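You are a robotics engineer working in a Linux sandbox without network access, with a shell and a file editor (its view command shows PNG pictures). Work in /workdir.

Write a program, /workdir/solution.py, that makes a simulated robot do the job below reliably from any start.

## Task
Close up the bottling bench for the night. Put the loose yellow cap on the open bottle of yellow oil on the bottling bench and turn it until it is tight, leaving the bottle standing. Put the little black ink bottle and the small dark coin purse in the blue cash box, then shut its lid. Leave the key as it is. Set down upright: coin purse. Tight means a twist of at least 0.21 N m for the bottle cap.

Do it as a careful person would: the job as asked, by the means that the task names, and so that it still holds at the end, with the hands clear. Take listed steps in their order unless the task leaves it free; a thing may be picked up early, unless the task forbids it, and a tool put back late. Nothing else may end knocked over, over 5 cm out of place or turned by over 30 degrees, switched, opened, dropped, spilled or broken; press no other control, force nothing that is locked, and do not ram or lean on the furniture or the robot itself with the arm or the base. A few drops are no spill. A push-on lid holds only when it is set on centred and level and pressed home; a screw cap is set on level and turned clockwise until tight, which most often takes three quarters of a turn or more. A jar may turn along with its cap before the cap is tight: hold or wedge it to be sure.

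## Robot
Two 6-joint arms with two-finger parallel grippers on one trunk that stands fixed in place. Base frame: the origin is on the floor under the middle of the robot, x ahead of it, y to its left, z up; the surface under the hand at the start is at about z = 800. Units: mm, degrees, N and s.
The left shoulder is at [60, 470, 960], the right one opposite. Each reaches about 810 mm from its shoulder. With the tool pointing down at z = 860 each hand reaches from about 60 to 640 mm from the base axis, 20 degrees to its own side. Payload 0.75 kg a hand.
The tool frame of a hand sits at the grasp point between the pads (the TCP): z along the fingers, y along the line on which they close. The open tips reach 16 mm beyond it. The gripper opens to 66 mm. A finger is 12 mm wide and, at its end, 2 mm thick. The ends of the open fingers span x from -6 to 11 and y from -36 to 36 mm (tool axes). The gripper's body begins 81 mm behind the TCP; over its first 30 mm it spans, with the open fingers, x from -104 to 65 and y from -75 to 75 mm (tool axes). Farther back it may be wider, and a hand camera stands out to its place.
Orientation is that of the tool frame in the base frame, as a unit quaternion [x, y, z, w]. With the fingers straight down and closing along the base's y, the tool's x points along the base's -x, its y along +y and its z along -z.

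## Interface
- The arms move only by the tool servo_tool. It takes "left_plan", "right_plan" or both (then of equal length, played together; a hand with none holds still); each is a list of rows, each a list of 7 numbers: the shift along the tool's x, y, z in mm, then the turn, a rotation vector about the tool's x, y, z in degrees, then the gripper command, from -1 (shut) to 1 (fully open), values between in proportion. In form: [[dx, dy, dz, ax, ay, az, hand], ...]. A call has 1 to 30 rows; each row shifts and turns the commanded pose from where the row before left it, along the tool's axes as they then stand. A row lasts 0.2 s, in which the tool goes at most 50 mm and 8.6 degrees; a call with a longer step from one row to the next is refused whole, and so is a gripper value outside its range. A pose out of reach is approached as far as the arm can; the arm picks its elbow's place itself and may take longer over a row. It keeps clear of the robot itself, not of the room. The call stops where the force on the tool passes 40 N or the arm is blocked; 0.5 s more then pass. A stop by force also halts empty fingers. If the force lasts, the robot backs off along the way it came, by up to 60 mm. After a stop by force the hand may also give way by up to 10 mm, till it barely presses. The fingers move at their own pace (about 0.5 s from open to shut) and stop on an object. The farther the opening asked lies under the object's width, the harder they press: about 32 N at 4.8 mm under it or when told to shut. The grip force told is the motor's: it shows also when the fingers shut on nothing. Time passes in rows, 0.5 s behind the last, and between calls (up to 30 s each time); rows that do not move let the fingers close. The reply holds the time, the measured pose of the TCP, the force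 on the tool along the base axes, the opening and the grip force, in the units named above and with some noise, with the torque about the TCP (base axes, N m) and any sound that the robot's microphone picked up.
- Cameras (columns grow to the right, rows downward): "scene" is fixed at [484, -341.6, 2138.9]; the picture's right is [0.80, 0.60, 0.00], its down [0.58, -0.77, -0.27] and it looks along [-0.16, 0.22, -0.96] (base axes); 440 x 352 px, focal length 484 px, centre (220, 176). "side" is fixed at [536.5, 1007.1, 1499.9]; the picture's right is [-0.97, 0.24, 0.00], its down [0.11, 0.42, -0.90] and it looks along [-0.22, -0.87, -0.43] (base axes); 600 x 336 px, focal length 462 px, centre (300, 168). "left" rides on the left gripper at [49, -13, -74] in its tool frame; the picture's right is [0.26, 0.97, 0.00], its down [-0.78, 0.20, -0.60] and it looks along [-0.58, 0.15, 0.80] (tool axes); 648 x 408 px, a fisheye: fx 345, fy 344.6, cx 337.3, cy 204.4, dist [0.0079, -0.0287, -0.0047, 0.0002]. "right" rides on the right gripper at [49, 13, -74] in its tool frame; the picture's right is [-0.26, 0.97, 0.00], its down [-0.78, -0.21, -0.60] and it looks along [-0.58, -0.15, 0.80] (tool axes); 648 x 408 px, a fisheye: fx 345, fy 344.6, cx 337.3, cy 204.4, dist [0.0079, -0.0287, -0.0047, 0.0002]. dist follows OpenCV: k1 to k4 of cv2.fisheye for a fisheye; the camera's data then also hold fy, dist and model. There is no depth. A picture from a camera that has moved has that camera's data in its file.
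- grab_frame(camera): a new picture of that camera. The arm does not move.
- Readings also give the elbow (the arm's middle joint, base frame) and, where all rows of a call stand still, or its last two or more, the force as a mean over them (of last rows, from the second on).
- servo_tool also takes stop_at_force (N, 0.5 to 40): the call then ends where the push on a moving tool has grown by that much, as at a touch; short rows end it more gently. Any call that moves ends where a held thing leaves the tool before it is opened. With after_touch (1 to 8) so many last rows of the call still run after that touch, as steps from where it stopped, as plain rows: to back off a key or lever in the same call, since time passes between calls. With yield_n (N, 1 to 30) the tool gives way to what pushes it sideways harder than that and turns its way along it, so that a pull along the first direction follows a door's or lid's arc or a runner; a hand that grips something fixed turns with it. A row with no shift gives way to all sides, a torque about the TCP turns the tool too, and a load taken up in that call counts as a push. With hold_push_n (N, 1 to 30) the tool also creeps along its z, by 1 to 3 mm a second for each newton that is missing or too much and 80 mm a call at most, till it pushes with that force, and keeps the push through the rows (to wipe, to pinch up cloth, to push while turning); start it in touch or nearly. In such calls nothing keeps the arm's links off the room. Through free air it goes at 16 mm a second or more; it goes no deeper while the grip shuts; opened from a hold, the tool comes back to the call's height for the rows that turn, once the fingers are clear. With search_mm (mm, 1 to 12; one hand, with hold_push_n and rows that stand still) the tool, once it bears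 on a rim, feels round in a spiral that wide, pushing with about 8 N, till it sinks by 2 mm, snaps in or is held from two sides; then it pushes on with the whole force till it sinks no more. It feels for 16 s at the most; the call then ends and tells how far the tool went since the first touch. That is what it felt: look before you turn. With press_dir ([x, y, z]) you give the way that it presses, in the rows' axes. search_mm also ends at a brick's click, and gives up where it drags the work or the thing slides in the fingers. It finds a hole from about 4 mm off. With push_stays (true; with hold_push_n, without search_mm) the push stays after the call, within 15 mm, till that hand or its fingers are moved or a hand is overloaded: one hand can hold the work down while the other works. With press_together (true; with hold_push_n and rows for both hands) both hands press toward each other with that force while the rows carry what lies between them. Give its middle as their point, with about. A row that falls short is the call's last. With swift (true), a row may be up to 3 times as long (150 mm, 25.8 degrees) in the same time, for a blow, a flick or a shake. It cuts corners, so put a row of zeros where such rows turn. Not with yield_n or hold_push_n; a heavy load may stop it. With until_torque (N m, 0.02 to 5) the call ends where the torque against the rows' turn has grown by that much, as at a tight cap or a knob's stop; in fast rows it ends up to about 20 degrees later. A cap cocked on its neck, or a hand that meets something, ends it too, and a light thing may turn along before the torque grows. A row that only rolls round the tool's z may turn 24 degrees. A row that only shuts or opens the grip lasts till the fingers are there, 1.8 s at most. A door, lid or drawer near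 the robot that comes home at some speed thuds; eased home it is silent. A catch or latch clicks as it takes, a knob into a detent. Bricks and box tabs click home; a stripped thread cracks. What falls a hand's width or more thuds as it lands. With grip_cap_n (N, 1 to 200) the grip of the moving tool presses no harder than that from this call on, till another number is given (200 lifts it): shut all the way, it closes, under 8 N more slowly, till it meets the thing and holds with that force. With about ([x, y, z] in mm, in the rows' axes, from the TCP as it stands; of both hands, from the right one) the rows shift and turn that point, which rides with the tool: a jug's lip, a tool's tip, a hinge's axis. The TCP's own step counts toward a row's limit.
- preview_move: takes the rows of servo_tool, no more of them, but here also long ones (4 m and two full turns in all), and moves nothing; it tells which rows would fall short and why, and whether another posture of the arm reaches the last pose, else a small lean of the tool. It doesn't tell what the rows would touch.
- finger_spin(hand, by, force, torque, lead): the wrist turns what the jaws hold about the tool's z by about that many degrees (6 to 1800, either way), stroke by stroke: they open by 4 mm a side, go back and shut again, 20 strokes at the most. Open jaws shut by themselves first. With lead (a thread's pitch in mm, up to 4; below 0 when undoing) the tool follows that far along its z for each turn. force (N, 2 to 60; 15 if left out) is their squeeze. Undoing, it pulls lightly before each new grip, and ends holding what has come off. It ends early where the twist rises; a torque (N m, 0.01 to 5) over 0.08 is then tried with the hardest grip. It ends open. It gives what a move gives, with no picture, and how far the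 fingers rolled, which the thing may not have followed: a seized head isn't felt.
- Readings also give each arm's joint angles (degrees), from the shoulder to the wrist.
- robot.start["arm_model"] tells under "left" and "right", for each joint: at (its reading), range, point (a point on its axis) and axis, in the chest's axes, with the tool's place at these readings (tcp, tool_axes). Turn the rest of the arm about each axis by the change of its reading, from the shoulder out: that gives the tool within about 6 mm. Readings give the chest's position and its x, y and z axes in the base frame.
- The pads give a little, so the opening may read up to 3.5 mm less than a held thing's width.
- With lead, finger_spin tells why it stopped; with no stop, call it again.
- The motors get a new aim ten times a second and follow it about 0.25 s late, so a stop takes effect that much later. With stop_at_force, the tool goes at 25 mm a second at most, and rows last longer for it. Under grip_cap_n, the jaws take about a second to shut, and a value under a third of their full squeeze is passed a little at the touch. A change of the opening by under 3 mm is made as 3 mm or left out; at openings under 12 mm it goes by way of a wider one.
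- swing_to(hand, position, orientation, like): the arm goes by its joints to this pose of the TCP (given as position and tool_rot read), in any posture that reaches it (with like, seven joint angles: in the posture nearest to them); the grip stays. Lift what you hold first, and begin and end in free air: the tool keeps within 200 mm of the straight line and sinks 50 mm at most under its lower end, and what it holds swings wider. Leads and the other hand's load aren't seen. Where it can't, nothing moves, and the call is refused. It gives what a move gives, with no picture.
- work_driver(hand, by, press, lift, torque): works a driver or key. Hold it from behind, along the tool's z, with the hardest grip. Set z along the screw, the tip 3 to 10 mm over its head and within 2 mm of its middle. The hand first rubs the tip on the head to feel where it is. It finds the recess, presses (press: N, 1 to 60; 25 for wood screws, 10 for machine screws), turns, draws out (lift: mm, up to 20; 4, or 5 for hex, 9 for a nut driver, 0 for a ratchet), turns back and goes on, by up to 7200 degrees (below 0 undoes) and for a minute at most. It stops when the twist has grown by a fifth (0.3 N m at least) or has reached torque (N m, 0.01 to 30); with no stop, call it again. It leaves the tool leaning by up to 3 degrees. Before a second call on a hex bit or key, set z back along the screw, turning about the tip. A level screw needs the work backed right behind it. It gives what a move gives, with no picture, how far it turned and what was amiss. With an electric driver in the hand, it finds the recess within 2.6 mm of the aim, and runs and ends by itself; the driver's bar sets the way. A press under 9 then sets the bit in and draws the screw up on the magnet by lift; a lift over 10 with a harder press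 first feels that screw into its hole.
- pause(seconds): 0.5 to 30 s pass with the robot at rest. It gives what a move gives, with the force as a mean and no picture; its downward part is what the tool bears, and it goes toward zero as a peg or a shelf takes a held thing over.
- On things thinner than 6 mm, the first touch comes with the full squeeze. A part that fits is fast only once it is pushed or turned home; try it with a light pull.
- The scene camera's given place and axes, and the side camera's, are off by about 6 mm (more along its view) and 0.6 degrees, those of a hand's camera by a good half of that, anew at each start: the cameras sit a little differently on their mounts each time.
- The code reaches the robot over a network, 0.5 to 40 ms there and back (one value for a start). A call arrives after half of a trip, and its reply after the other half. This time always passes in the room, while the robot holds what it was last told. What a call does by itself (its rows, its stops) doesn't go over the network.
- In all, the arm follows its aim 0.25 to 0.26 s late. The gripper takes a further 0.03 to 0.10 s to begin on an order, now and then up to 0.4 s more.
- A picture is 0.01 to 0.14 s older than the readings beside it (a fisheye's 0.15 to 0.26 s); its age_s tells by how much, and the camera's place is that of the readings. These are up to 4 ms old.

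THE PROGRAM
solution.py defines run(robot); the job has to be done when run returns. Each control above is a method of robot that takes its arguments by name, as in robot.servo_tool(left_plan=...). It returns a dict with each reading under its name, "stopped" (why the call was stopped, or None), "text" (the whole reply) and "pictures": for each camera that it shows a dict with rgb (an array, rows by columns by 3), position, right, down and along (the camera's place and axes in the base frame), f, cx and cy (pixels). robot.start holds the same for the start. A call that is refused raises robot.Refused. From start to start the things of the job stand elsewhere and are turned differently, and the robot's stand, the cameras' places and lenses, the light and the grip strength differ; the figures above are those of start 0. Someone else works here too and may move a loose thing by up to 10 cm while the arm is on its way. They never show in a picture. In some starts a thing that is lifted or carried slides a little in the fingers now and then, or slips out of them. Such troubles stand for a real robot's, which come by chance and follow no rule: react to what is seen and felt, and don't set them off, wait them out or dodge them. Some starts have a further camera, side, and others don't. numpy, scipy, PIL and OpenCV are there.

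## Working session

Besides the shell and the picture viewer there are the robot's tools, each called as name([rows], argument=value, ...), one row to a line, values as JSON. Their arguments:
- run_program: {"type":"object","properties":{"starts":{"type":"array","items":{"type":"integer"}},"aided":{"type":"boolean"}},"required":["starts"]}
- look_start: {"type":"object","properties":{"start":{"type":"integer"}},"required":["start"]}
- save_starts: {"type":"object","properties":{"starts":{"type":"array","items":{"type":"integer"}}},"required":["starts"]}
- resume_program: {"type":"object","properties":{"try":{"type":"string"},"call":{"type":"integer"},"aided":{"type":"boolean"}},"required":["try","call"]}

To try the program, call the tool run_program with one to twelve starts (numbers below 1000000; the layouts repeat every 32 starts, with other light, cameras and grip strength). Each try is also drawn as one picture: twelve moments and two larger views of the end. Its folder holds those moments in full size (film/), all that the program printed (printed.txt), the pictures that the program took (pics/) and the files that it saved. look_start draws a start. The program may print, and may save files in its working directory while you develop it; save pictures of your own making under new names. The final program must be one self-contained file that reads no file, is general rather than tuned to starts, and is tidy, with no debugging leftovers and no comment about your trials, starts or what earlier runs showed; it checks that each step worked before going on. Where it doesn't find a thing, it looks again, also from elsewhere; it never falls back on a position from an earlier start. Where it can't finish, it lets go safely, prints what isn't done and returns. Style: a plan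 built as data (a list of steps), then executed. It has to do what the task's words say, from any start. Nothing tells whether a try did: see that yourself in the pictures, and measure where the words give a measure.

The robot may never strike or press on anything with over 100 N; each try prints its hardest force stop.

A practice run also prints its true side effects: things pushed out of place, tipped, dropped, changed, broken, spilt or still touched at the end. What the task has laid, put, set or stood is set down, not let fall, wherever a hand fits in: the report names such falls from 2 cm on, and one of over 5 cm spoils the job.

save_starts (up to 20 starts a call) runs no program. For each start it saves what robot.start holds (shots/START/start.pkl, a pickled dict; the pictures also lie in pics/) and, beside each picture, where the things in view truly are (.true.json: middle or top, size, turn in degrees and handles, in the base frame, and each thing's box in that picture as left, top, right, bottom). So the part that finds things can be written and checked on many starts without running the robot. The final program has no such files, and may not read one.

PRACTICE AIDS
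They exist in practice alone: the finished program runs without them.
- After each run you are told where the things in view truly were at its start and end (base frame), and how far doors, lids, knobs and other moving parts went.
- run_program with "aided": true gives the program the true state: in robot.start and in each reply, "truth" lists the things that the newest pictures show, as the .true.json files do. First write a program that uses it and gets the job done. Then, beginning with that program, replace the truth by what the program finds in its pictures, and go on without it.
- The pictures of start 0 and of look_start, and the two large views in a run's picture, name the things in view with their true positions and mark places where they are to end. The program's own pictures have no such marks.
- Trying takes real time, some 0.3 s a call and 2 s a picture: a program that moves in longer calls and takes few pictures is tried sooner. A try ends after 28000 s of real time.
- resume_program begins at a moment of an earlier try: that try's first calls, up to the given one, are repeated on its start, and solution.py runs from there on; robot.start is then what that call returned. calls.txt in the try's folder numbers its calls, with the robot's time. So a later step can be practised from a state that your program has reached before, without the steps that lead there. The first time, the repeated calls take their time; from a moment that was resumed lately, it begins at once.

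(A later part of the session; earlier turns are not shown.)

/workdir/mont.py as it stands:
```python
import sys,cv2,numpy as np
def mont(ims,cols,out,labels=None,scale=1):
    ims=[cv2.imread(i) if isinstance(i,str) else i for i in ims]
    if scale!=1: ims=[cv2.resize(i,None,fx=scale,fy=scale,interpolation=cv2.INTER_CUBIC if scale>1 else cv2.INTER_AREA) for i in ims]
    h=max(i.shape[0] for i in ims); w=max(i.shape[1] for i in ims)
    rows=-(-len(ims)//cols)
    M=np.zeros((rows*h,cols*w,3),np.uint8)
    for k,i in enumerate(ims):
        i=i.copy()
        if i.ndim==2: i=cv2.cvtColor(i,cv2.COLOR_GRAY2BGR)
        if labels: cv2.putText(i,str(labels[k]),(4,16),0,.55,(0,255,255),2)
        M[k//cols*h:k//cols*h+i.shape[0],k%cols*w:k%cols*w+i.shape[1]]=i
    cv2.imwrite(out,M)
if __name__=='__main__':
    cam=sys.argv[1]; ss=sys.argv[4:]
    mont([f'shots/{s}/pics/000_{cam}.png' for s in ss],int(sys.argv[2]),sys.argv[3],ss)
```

View /workdir/v/a.png

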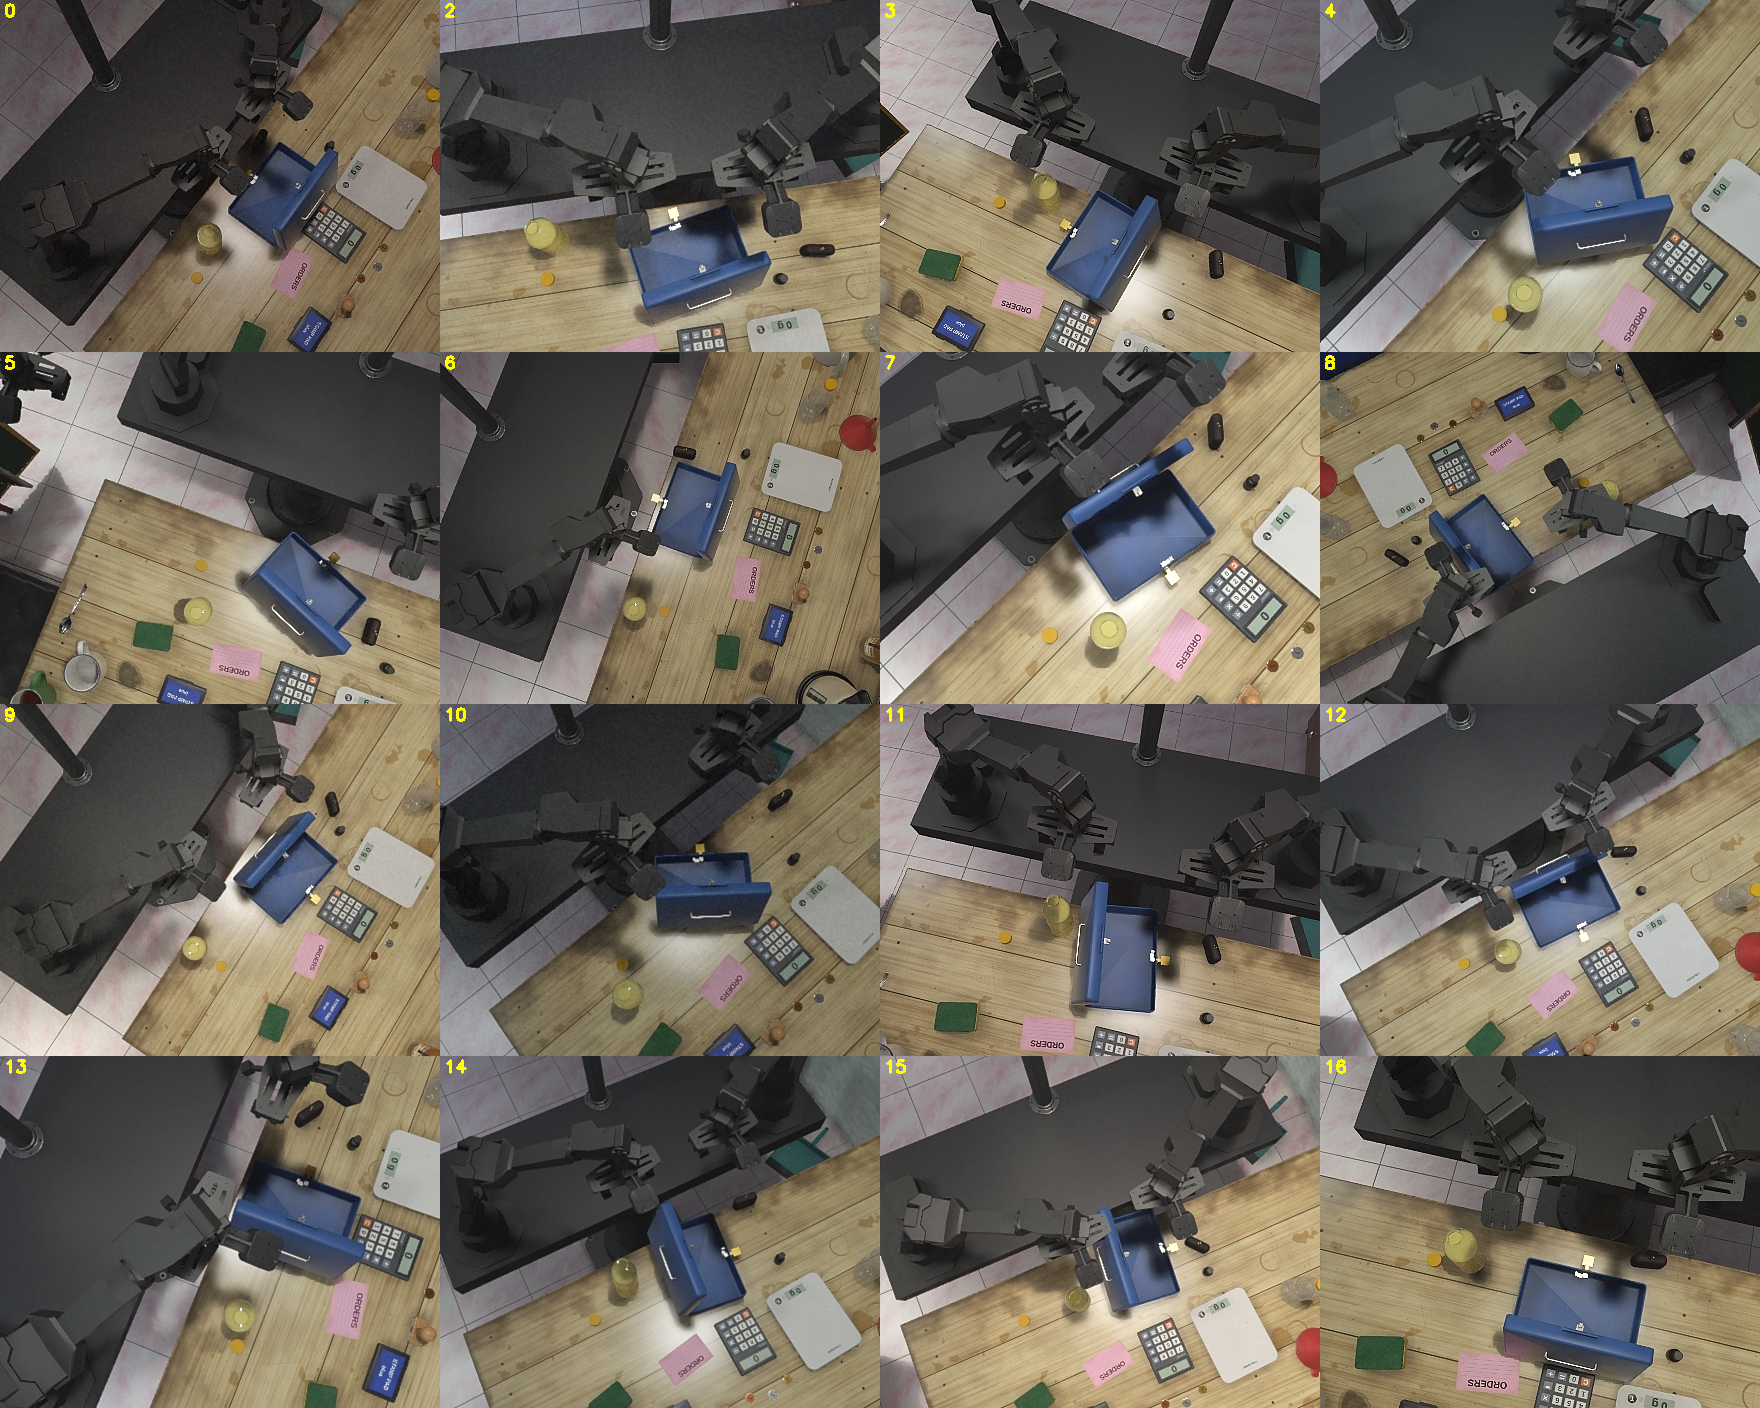

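View /workdir/v/b.png

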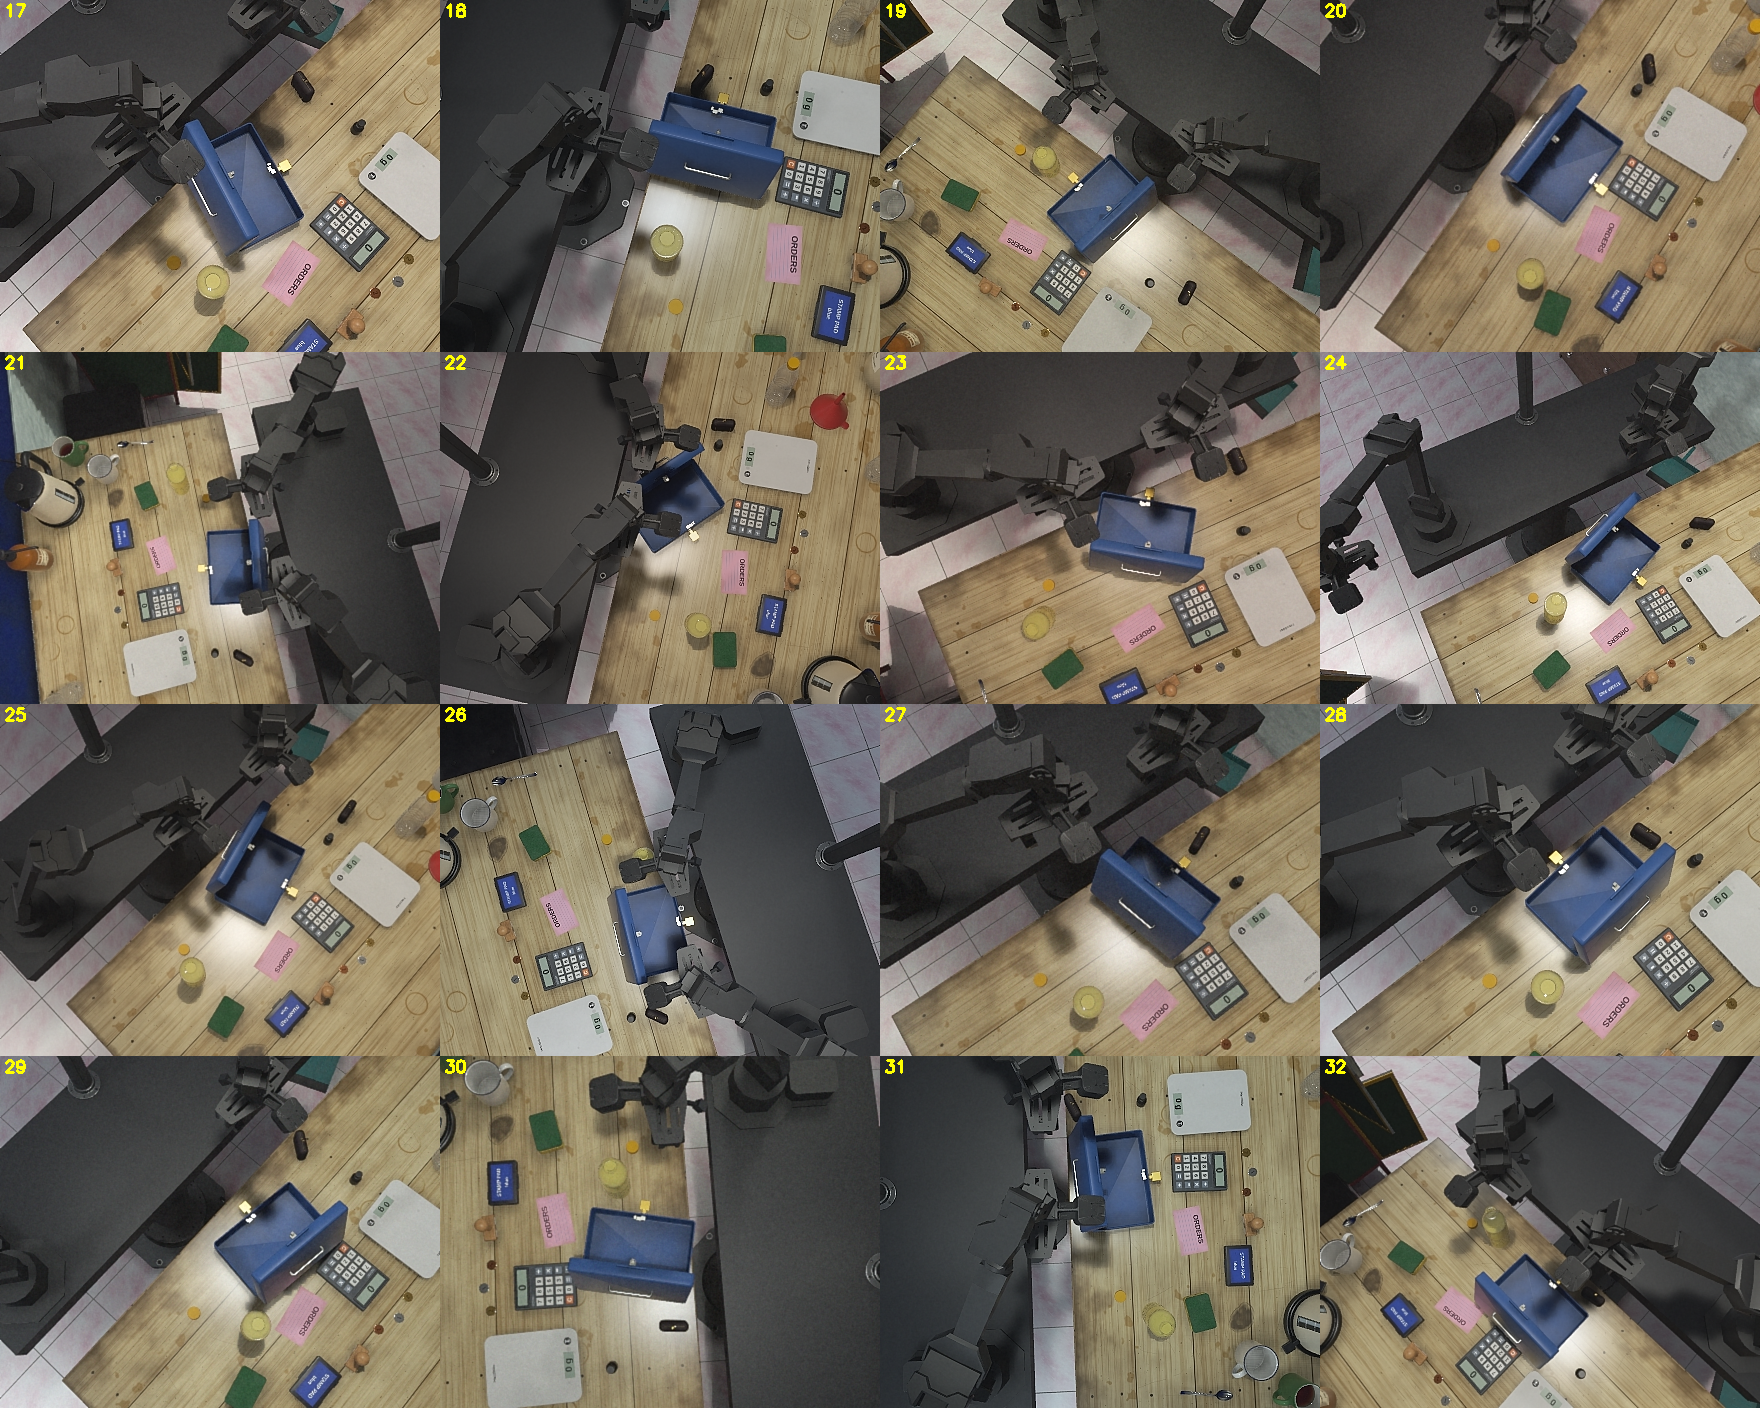

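```bash
cd /workdir; python3 mont.py side 3 v/a.png 0 2 3 5 6 7 9 11 20 22 26 30; python3 - <<'E'
import pickle,os,numpy as np
for s in sorted(int(x) for x in os.listdir('shots')):
    st=pickle.load(open(f'shots/{s}/start.pkl','rb'))
    p=st['pictures']
    print(s,np.round(st['left_position']),np.round(st['left_joint angles']),np.round(st['right_position']),np.round(st['right_joint angles']),st['chest position'],np.round(p['scene']['position']),round(p['scene']['f']),p['left']['f'],st['left_grip_width'],st['right_grip_width'])
E
```

```text
0 [ 277.   89. 1131.] [ 60.  21.   0.  47.   0. 113.  60.] [ 264. -119. 1131.] [ 60.  12.   0.  60.   0. 108.  60.] [0.1, 0.2, 960.1] [ 484. -342. 2139.] 484 345.0 66.0 66.0
2 [ 280.   81. 1130.] [ 61.  23.   0.  43.   0. 114.  61.] [ 262. -126. 1131.] [ 60.  11.   0.  62.   0. 108.  60.] [-0.0, 0.2, 960.1] [ 450. -104. 1857.] 439 345.0 66.1 66.1
3 [ 274.   95. 1131.] [ 60.  19.   0.  50.   0. 112.  60.] [ 301. -187. 1131.] [ 50.   5.   0.  70.   0. 106.  50.] [0.1, 0.0, 960.1] [ 578.   26. 1807.] 372 345.0 65.9 65.9
4 [ 264.  122. 1130.] [ 60.  12.   0.  61.  -0. 108.  60.] [ 267. -115. 1131.] [ 60.  14.   0.  58.   0. 109.  60.] [0.1, 0.0, 960.1] [ 485. -249. 1806.] 469 345.0 66.0 66.0
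5 [ 273.  100. 1131.] [ 60.  18.   0.  52.   0. 111.  60.] [ 260. -649. 1124.] [-42. -15.   0.  94.  -0. 103. -42.] [-0.1, 0.0, 960.0] [ 511. -178. 2012.] 456 345.0 66.0 66.0
6 [ 300.  470. 1157.] [ -0. -19.   0.  91.   0. 109.  -0.] [ 286. -210. 1131.] [ 49.  -1.   0.  77.   0. 104.  49.] [0.1, 0.0, 960.0] [ 429. -290. 2253.] 484 345.0 66.1 66.1
7 [ 281.   72. 1132.] [ 61.  26.   0.  38.   0. 116.  61.] [ 267. -113. 1131.] [ 60.  14.   0.  58.   0. 109.  60.] [0.1, 0.1, 959.8] [ 506. -258. 1779.] 473 345.0 66.0 66.0
8 [ 260.  128. 1131.] [ 60.  10.   0.  63.   0. 108.  60.] [ 306. -178. 1132.] [ 50.   7.   0.  68.   0. 106.  50.] [-0.1, -0.1, 960.1] [ 189.  -14. 2249.] 484 345.0 65.9 65.9
9 [ 312.  169. 1132.] [ 50.   9.   0.  64.   0. 107.  50.] [ 271. -105. 1131.] [ 60.  16.   0.  54.   0. 110.  60.] [-0.2, 0.0, 960.1] [ 414. -195. 2242.] 484 345.0 66.0 66.0
10 [ 274.   97. 1131.] [ 60.  19.   0.  51.  -0. 111.  60.] [ 305. -179. 1132.] [ 50.   7.   0.  68.   0. 106.  50.] [-0.1, 0.0, 959.9] [ 545. -275. 1848.] 399 345.0 66.0 66.0
11 [ 299.  191. 1131.] [ 49.   4.   0.  71.   0. 106.  49.] [ 278.  -84. 1130.] [ 60.  22.   0.  45.   0. 114.  60.] [0.0, -0.1, 960.1] [ 587.   36. 1824.] 398 345.0 65.9 65.9
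12 [ 283.   66. 1131.] [ 61.  29.   0.  34.   0. 118.  61.] [ 308. -176. 1132.] [ 50.   8.   0.  66.  -0. 107.  50.] [-0.1, 0.1, 960.0] [ 501. -140. 2172.] 484 345.0 66.1 66.1
13 [ 308.  177. 1131.] [ 50.   7.   0.  67.   0. 106.  50.] [ 281.  -74. 1130.] [ 61.  26.   0.  39.   0. 116.  61.] [-0.0, 0.1, 960.0] [ 345. -145. 1830.] 450 345.0 66.1 66.1
14 [ 266.  118. 1131.] [ 60.  13.   0.  60.   0. 108.  60.] [ 269. -110. 1152.] [ 60.  17.   0.  49.   0. 115.  60.] [0.0, 0.1, 960.0] [ 727. -259. 2102.] 484 345.0 66.0 66.0
15 [ 260.  129. 1132.] [ 60.  10.   0.  64.   0. 107.  60.] [ 278.  -83. 1130.] [ 61.  23.   0.  44.   0. 114.  60.] [-0.0, 0.1, 959.9] [ 469.  -92. 2187.] 484 345.0 65.9 65.9
16 [ 286.   52. 1131.] [ 62.  38.   0.  18.   0. 125.  62.] [ 311. -171. 1132.] [ 50.   9.   0.  65.   0. 107.  50.] [0.1, -0.0, 960.1] [ 546.  -88. 1824.] 484 345.0 66.1 66.1
17 [ 273.  100. 1132.] [ 60.  18.   0.  52.   0. 111.  60.] [ 296. -194. 1132.] [ 49.   3.   0.  72.   0. 105.  49.] [-0.2, -0.3, 960.1] [ 540. -269. 1801.] 435 345.0 66.1 66.1
18 [ 308.  176. 1132.] [ 50.   8.   0.  67.   0. 106.  50.] [ 267. -112. 1132.] [ 60.  14.   0.  57.   0. 109.  60.] [-0.0, -0.0, 959.9] [ 423. -258. 1831.] 468 345.0 65.9 65.9
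19 [ 265.  119. 1131.] [ 60.  12.   0.  60.   0. 108.  60.] [ 308. -175. 1132.] [ 50.   8.   0.  66.  -0. 107.  50.] [0.1, -0.1, 960.0] [ 578.   81. 2195.] 484 345.0 66.0 66.0
20 [ 266.  116. 1131.] [ 60.  13.   0.  59.   0. 109.  60.] [ 261. -648. 1125.] [-42. -15.   0.  94.  -0. 103. -42.] [-0.1, 0.0, 960.1] [ 517. -170. 2023.] 484 345.0 65.9 65.9
21 [ 285.   60. 1130.] [ 61.  32.   0.  30.   0. 120.  61.] [ 303. -184. 1131.] [ 50.   6.   0.  69.  -0. 106.  50.] [0.1, -0.0, 960.1] [ 434.   21. 1898.] 306 345.0 65.9 65.9
22 [ 280.   78. 1131.] [ 61.  24.   0.  42.   0. 115.  61.] [ 267. -114. 1156.] [ 60.  16.   0.  49.   0. 115.  60.] [0.1, -0.2, 960.1] [ 383. -276. 2211.] 484 345.0 65.9 65.9
23 [ 259.  132. 1131.] [ 60.   9.   0.  64.  -0. 107.  60.] [ 268. -111. 1131.] [ 60.  15.   0.  57.   0. 109.  60.] [-0.1, -0.1, 960.0] [ 408. -100. 1899.] 407 345.0 66.0 66.0
24 [ 268.  112. 1132.] [ 60.  14.   0.  57.  -0. 109.  60.] [ 250. -660. 1125.] [-45. -15.   0.  93.   0. 103. -45.] [0.1, -0.1, 960.1] [ 658. -411. 1941.] 365 345.0 66.0 66.0
25 [ 312.  168. 1131.] [ 50.   9.   0.  64.   0. 107.  50.] [ 281.  -74. 1132.] [ 61.  26.   0.  39.   0. 116.  61.] [-0.1, 0.2, 960.0] [ 638. -333. 2166.] 484 345.0 65.9 65.9
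26 [ 304.  183. 1131.] [ 50.   6.   0.  69.   0. 106.  50.] [ 281.  -74. 1131.] [ 61.  26.   0.  39.   0. 116.  61.] [-0.1, -0.2, 960.0] [ 356.   67. 2229.] 472 345.0 66.0 66.0
27 [ 268.  113. 1131.] [ 60.  14.   0.  58.   0. 109.  60.] [ 265. -120. 1157.] [ 60.  15.   0.  51.   0. 115.  60.] [0.1, 0.0, 960.0] [ 543. -221. 1795.] 407 345.0 66.0 66.0
28 [ 258.  135. 1132.] [ 59.   8.   0.  65.   0. 107.  60.] [ 276.  -90. 1131.] [ 60.  21.   0.  48.   0. 112.  60.] [0.1, 0.1, 960.0] [ 500. -170. 1828.] 454 345.0 66.0 66.0
29 [ 271.  104. 1130.] [ 60.  16.   0.  54.   0. 110.  60.] [ 263. -646. 1125.] [-41. -15.   0.  94.   0. 103. -41.] [-0.1, -0.1, 959.9] [ 539. -253. 1989.] 484 345.0 66.1 66.1
30 [ 300.  470. 1157.] [  0. -19.   0.  91.  -0. 109.   0.] [ 301. -291. 1158.] [ 37.  -8.   0.  80.   0. 109.  36.] [-0.0, 0.0, 960.1] [ 329.   -2. 1933.] 457 345.0 66.1 66.1
31 [ 272.  102. 1131.] [ 60.  17.   0.  53.   0. 110.  60.] [ 267. -114. 1130.] [ 60.  14.   0.  58.   0. 109.  60.] [0.1, 0.0, 960.1] [ 359. -170. 1878.] 397 345.0 66.0 66.0
32 [ 280.   77. 1131.] [ 61.  25.   0.  41.   0. 115.  61.] [ 309. -174. 1132.] [ 50.   8.   0.  66.   0. 107.  50.] [0.0, 0.1, 959.9] [ 496.  120. 1809.] 342 345.0 66.1 66.1
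34 [ 282.   70. 1130.] [ 61.  28.   0.  36.   0. 117.  61.] [ 297. -194. 1132.] [ 49.   3.   0.  72.   0. 105.  49.] [-0.0, -0.1, 960.1] [ 411. -259. 2200.] 484 345.0 65.9 65.9
35 [ 275.   94. 1131.] [ 60.  20.   0.  50.   0. 112.  60.] [ 313. -167. 1131.] [ 50.  10.   0.  64.  -0. 107.  50.] [-0.2, -0.0, 960.0] [ 451.  108. 1826.] 368 345.0 66.1 66.1
36 [ 268.  114. 1130.] [ 60.  14.   0.  58.   0. 109.  60.] [ 268. -112. 1131.] [ 60.  14.   0.  57.   0. 109.  60.] [0.0, 0.1, 959.9] [ 406. -167. 2194.] 484 345.0 65.9 65.9
37 [ 267.  116. 1131.] [ 60.  14.   0.  58.   0. 109.  60.] [ 261. -649. 1124.] [-42. -15.   0.  94.  -0. 103. -42.] [-0.1, 0.0, 960.0] [ 529. -149. 2008.] 402 345.0 66.0 66.0
38 [ 282.   69. 1130.] [ 61.  28.   0.  36.   0. 117.  61.] [ 303. -184. 1131.] [ 50.   6.   0.  69.   0. 106.  50.] [0.1, -0.1, 960.0] [ 522.  113. 1842.] 322 345.0 66.0 66.0
39 [ 274.   96. 1132.] [ 60.  19.   0.  50.   0. 112.  60.] [ 313. -167. 1131.] [ 50.  10.   0.  64.   0. 107.  50.] [0.1, -0.0, 960.0] [ 444. -176. 2171.] 484 345.0 66.0 66.0
```

View /workdir/v/a.png

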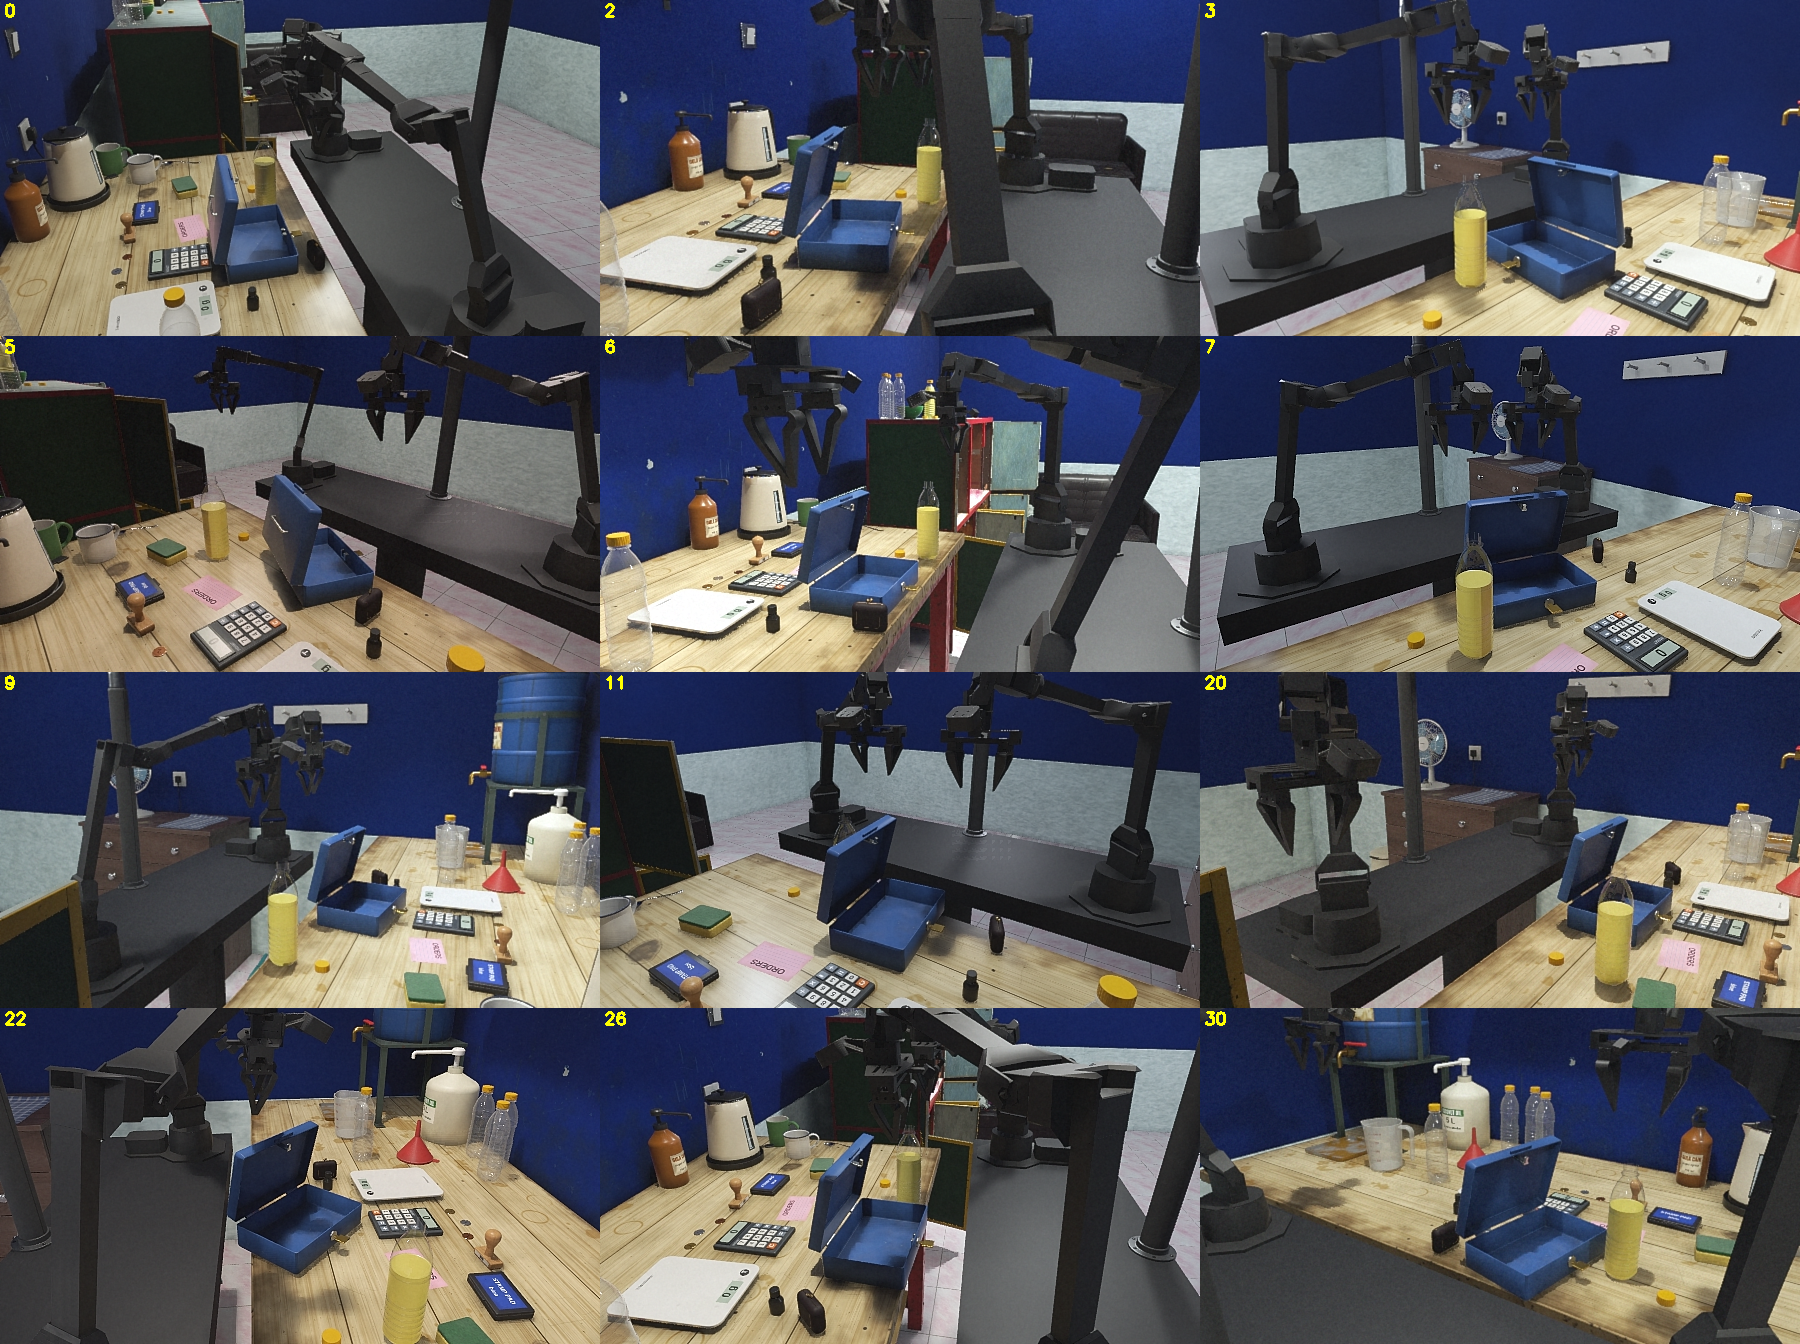

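```bash
cd /workdir; cat > solution.py <<'E'
import numpy as np, time, pickle
from scipy.spatial.transform import Rotation as Ro
def run(robot):
    L=[]
    def show(r,tag):
        print(tag, r['clock'], r['stopped'], r['right_position'], np.round((Ro.from_quat(r['right_tool_rot'])*Ro.from_quat([0,1,0,0]).inv()).as_rotvec(degrees=True),2), r['right_ft_force'], r['right_ft_torque'], r['right_joint angles'], r['right_grip_width'], list(r.get('pictures',{}).keys()), round(time.time()-t0,2))
    t0=time.time()
    show(robot.start,'start')
    print([k for k in dir(robot) if not k.startswith('_')])
    print(robot.start['truth'])
    for i in range(3):
        r=robot.servo_tool(right_plan=[[0,0,0,0,0,0,1]]*2); show(r,'zero')
    print(r['text']); print(r.keys())
    r=robot.servo_tool(right_plan=[[-10,-30,0,0,0,0,1]]*5); show(r,'x+50,y-150')
    print(r['text'])
    for i in range(3):
        r=robot.servo_tool(right_plan=[[0,0,0,0,0,0,1]]*2); show(r,'zero')
    for i in range(5):
        r=robot.servo_tool(right_plan=[[-1,0,0,0,0,0,1]]); show(r,'x+1')
    for i in range(8):
        r=robot.servo_tool(right_plan=[[1,0,0,0,0,0,1]]); show(r,'x-1')
    for i in range(6):
        r=robot.servo_tool(right_plan=[[0,1,0,0,0,0,1]]); show(r,'y+1')
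    for i in range(6):
        r=robot.servo_tool(right_plan=[[0,0,-2,0,0,0,1]]); show(r,'z+2')
    for i in range(6):
        r=robot.servo_tool(right_plan=[[0,0,2,0,0,0,1]]); show(r,'z-2')
    r=robot.grab_frame(camera='right'); show(r,'grab'); print(r['text']); print(r.keys()); print(r['truth'])
    r=robot.preview_move(right_plan=[[-300,0,0,0,0,0,1],[-300,0,0,0,0,0,1]]); print(r)
    r=robot.servo_tool(right_plan=[[0,0,0,0,0,20,1]]*5); show(r,'roll')
    r=robot.servo_tool(right_plan=[[0,0,0,0,0,-20,0]]*5); show(r,'roll')
    r=robot.grab_frame(camera='right'); show(r,'grab')
    r=robot.servo_tool(right_plan=[[0,0,0,0,0,0,-1]]); show(r,'shut'); print(r['text'])
    r=robot.grab_frame(camera='right'); show(r,'grab')
    r=robot.pause(seconds=1); show(r,'pause'); print(r['text'])
    r=robot.swing_to(hand='right',position=[300,-400,1150],orientation=[0,1,0,0]); show(r,'swing'); print(r['text'])
    r=robot.grab_frame(camera='scene'); show(r,'grab')
E
```

```text
(no output)
```

run_program(starts=[0], aided=true)

```text
start 0: the program crashed; ended at 31 s after 39 calls; force stops 0; side effects: none; picture: runs/003_start0/film.png
truly, at the start (base frame, mm): oil bottle middle [343.0, -203.0, 912.0], turned -93.0 degrees; coin purse middle [278.0, 117.0, 832.0], turned -82.0 degrees; cash box top [410.0, 20.0, 804.0], turned -90.0 degrees; ink bottle middle [450.0, 230.0, 824.0], turned -90.0 degrees; cash box lid middle [497.0, 20.0, 945.0], turned to 76.0 degrees (shut 0.0, open 105.0); cash box key middle [321.0, 16.0, 830.0], turned to 90.0 degrees (shut 0.0, open 90.0); cash box middle [411.0, 20.0, 829.0], turned -90.0 degrees; lid middle [450.0, 230.0, 845.0], turned -90.0 degrees; bottle cap middle [370.0, -300.0, 807.0], turned -90.0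 degrees; clear key middle [542.0, 66.0, 817.0], slid to -0.0 (shut 0.0, open 2.0); 0 key middle [542.0, 42.0, 817.0], slid to -0.0 (shut 0.0, open 2.0); equals key middle [542.0, 18.0, 817.0], slid to -0.0 (shut 0.0, open 2.0); plus key middle [542.0, -6.0, 817.0], slid to -0.0 (shut 0.0, open 2.0); kitchen scale tare button middle [551.0, 162.0, 819.0], slid to -0.0 (shut 0.0, open 2.0); 1 key middle [565.0, 66.0, 817.0], slid to -0.0 (shut 0.0, open 2.0); 2 key middle [565.0, 42.0, 817.0], slid to -0.0 (shut 0.0, open 2.0)
truly, at the end (base frame, mm): oil bottle middle [343.0, -203.0, 912.0], turned -93.0 degrees; coin purse middle [278.0, 117.0, 832.0], turned -82.0 degrees; cash box top [410.0, 20.0, 804.0], turned -90.0 degrees; ink bottle middle [450.0, 230.0, 824.0], turned -90.0 degrees; cash box lid middle [497.0, 20.0, 945.0], turned to 76.0 degrees (shut 0.0, open 105.0); cash box key middle [321.0, 16.0, 830.0], turned to 90.0 degrees (shut 0.0, open 90.0); bottle cap middle [370.0, -300.0, 807.0], turned -90.0 degrees; cash box middle [411.0, 20.0, 829.0], turned -90.0 degrees; lid middle [450.0, 230.0, 845.0], turned -90.0 degrees; clear key middle [542.0, 66.0, 817.0], slid to -0.0 (shut 0.0, open 2.0); 0 key middle [542.0, 42.0, 817.0], slid to -0.0 (shut 0.0, open 2.0); equals key middle [542.0, 18.0, 817.0], slid to -0.0 (shut 0.0, open 2.0); plus key middle [542.0, -6.0, 817.0], slid to -0.0 (shut 0.0, open 2.0); kitchen scale tare button middle [551.0, 162.0, 819.0], slid to -0.0 (shut 0.0, open 2.0); sponge middle [580.0, -350.0, 816.0]; 1 key middle [565.0, 66.0, 817.0], slid to -0.0 (shut 0.0, open 2.0)
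truly, parts that move: cash box lid turns from 0 (shut) to 105 (open) degrees: 76 at the start, 76 to 76 on the way, 76 at the end; cash box key turns from 0 (shut) to 90 (open) degrees: 90 at the start, 90 to 90 on the way, 90 at the end; clear key slides from 0 (shut) to 2 (open) mm: -0 at the start, -0 to -0 on the way, -0 at the end; 0 key slides from 0 (shut) to 2 (open) mm: -0 at the start, -0 to -0 on the way, -0 at the end; equals key slides from 0 (shut) to 2 (open) mm: -0 at the start, -0 to -0 on the way, -0 at the end; plus key slides from 0 (shut) to 2 (open) mm: -0 at the start, -0 to -0 on the way, -0 at the end; kitchen scale tare button slides from 0 (shut) to 2 (open) mm: -0 at the start, -0 to -0 on the way, -0 at the end; 1 key slides from 0 (shut) to 2 (open) mm: -0 at the start, -0 to -0 on the way, -0 at the end
e [312.2, -265.1, 1133.3] [-0.46  0.92 -0.11] [-5.1, -4.7, -9.8] [0.13, -0.3, 0.01] [39.0, -4.4, 0.0, 81.0, 0.2, 104.4, 39.1] 66.0 [] 16.85
z+2 23.8 None [311.5, -265.5, 1134.6] [-0.57  0.92 -0.11] [-4.6, -4.4, -9.6] [0.15, -0.28, 0.03] [39.0, -4.4, 0.0, 80.8, 0.2, 104.7, 39.1] 66.0 [] 17.37
z+2 24.5 None [311.5, -265.5, 1137.2] [-0.46  0.8  -0.11] [-4.6, -5.2, -10.4] [0.14, -0.27, 0.0] [39.0, -4.4, 0.0, 80.2, 0.2, 105.1, 39.1] 66.0 [] 17.89
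z+2 25.3 None [311.2, -265.6, 1139.9] [-0.34  0.69 -0.11] [-6.2, -5.4, -10.6] [0.15, -0.31, 0.01] [39.0, -4.4, 0.0, 79.7, 0.2, 105.5, 39.1] 66.0 [] 18.41
z+2 26.0 None [311.4, -265.7, 1143.5] [-0.23  0.46 -0.11] [-8.0, -7.2, -11.7] [0.18, -0.3, 0.0] [39.0, -4.4, 0.0, 79.0, 0.2, 106.0, 39.1] 66.0 [] 18.93
z-2 26.8 None [311.5, -265.6, 1143.5] [-0.23  0.46 -0.11] [4.3, 2.9, 6.2] [-0.29, 0.2, 0.01] [39.0, -4.4, 0.0, 79.0, 0.2, 105.9, 39.1] 66.0 [] 19.46
z-2 27.5 None [311.9, -265.1, 1142.1] [-0.11  0.46 -0.11] [5.9, 2.8, 8.3] [-0.2, 0.2, 0.01] [39.0, -4.4, 0.0, 79.2, 0.2, 105.6, 39.1] 66.0 [] 20.07
z-2 28.3 None [311.7, -265.3, 1139.6] [-0.34  0.57 -0.11] [7.3, 5.4, 8.1] [-0.24, 0.24, 0.0] [39.0, -4.4, 0.0, 79.8, 0.2, 105.2, 39.1] 66.0 [] 20.57
z-2 29.0 None [312.0, -264.9, 1136.0] [-0.34  0.69 -0.11] [7.8, 5.5, 9.1] [-0.23, 0.21, 0.01] [39.0, -4.4, 0.0, 80.5, 0.2, 104.7, 39.1] 66.0 [] 21.09
z-2 29.8 None [312.7, -264.5, 1134.8] [-0.34  0.57 -0.11] [7.1, 5.4, 9.0] [-0.24, 0.21, 0.02] [39.0, -4.4, 0.0, 80.7, 0.2, 104.4, 39.1] 66.0 [] 21.62
z-2 30.5 None [313.1, -264.2, 1132.1] [-0.34  0.69 -0.11] [8.5, 6.0, 7.9] [-0.24, 0.21, 0.01] [39.0, -4.4, 0.0, 81.2, 0.2, 103.9, 39.1] 66.0 [] 22.17
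Traceback (most recent call last):
  File "solution.py", line 28, in run
    r=robot.grab_frame(camera='right'); show(r,'grab'); print(r['text']); print(r.keys()); print(r['truth'])
                                        ~~~~^^^^^^^^^^
  File "solution.py", line 6, in show
    print(tag, r['clock'], r['stopped'], r['right_position'], np.round((Ro.from_quat(r['right_tool_rot'])*Ro.from_quat([0,1,0,0]).inv()).as_rotvec(degrees=True),2), r['right_ft_force'], r['right_ft_torque'], r['right_joint angles'], r['right_grip_width'], list(r.get('pictures',{}).keys()), round(time.time()-t0,2))
               ~^^^^^^^^^
KeyError: 'clock'
```

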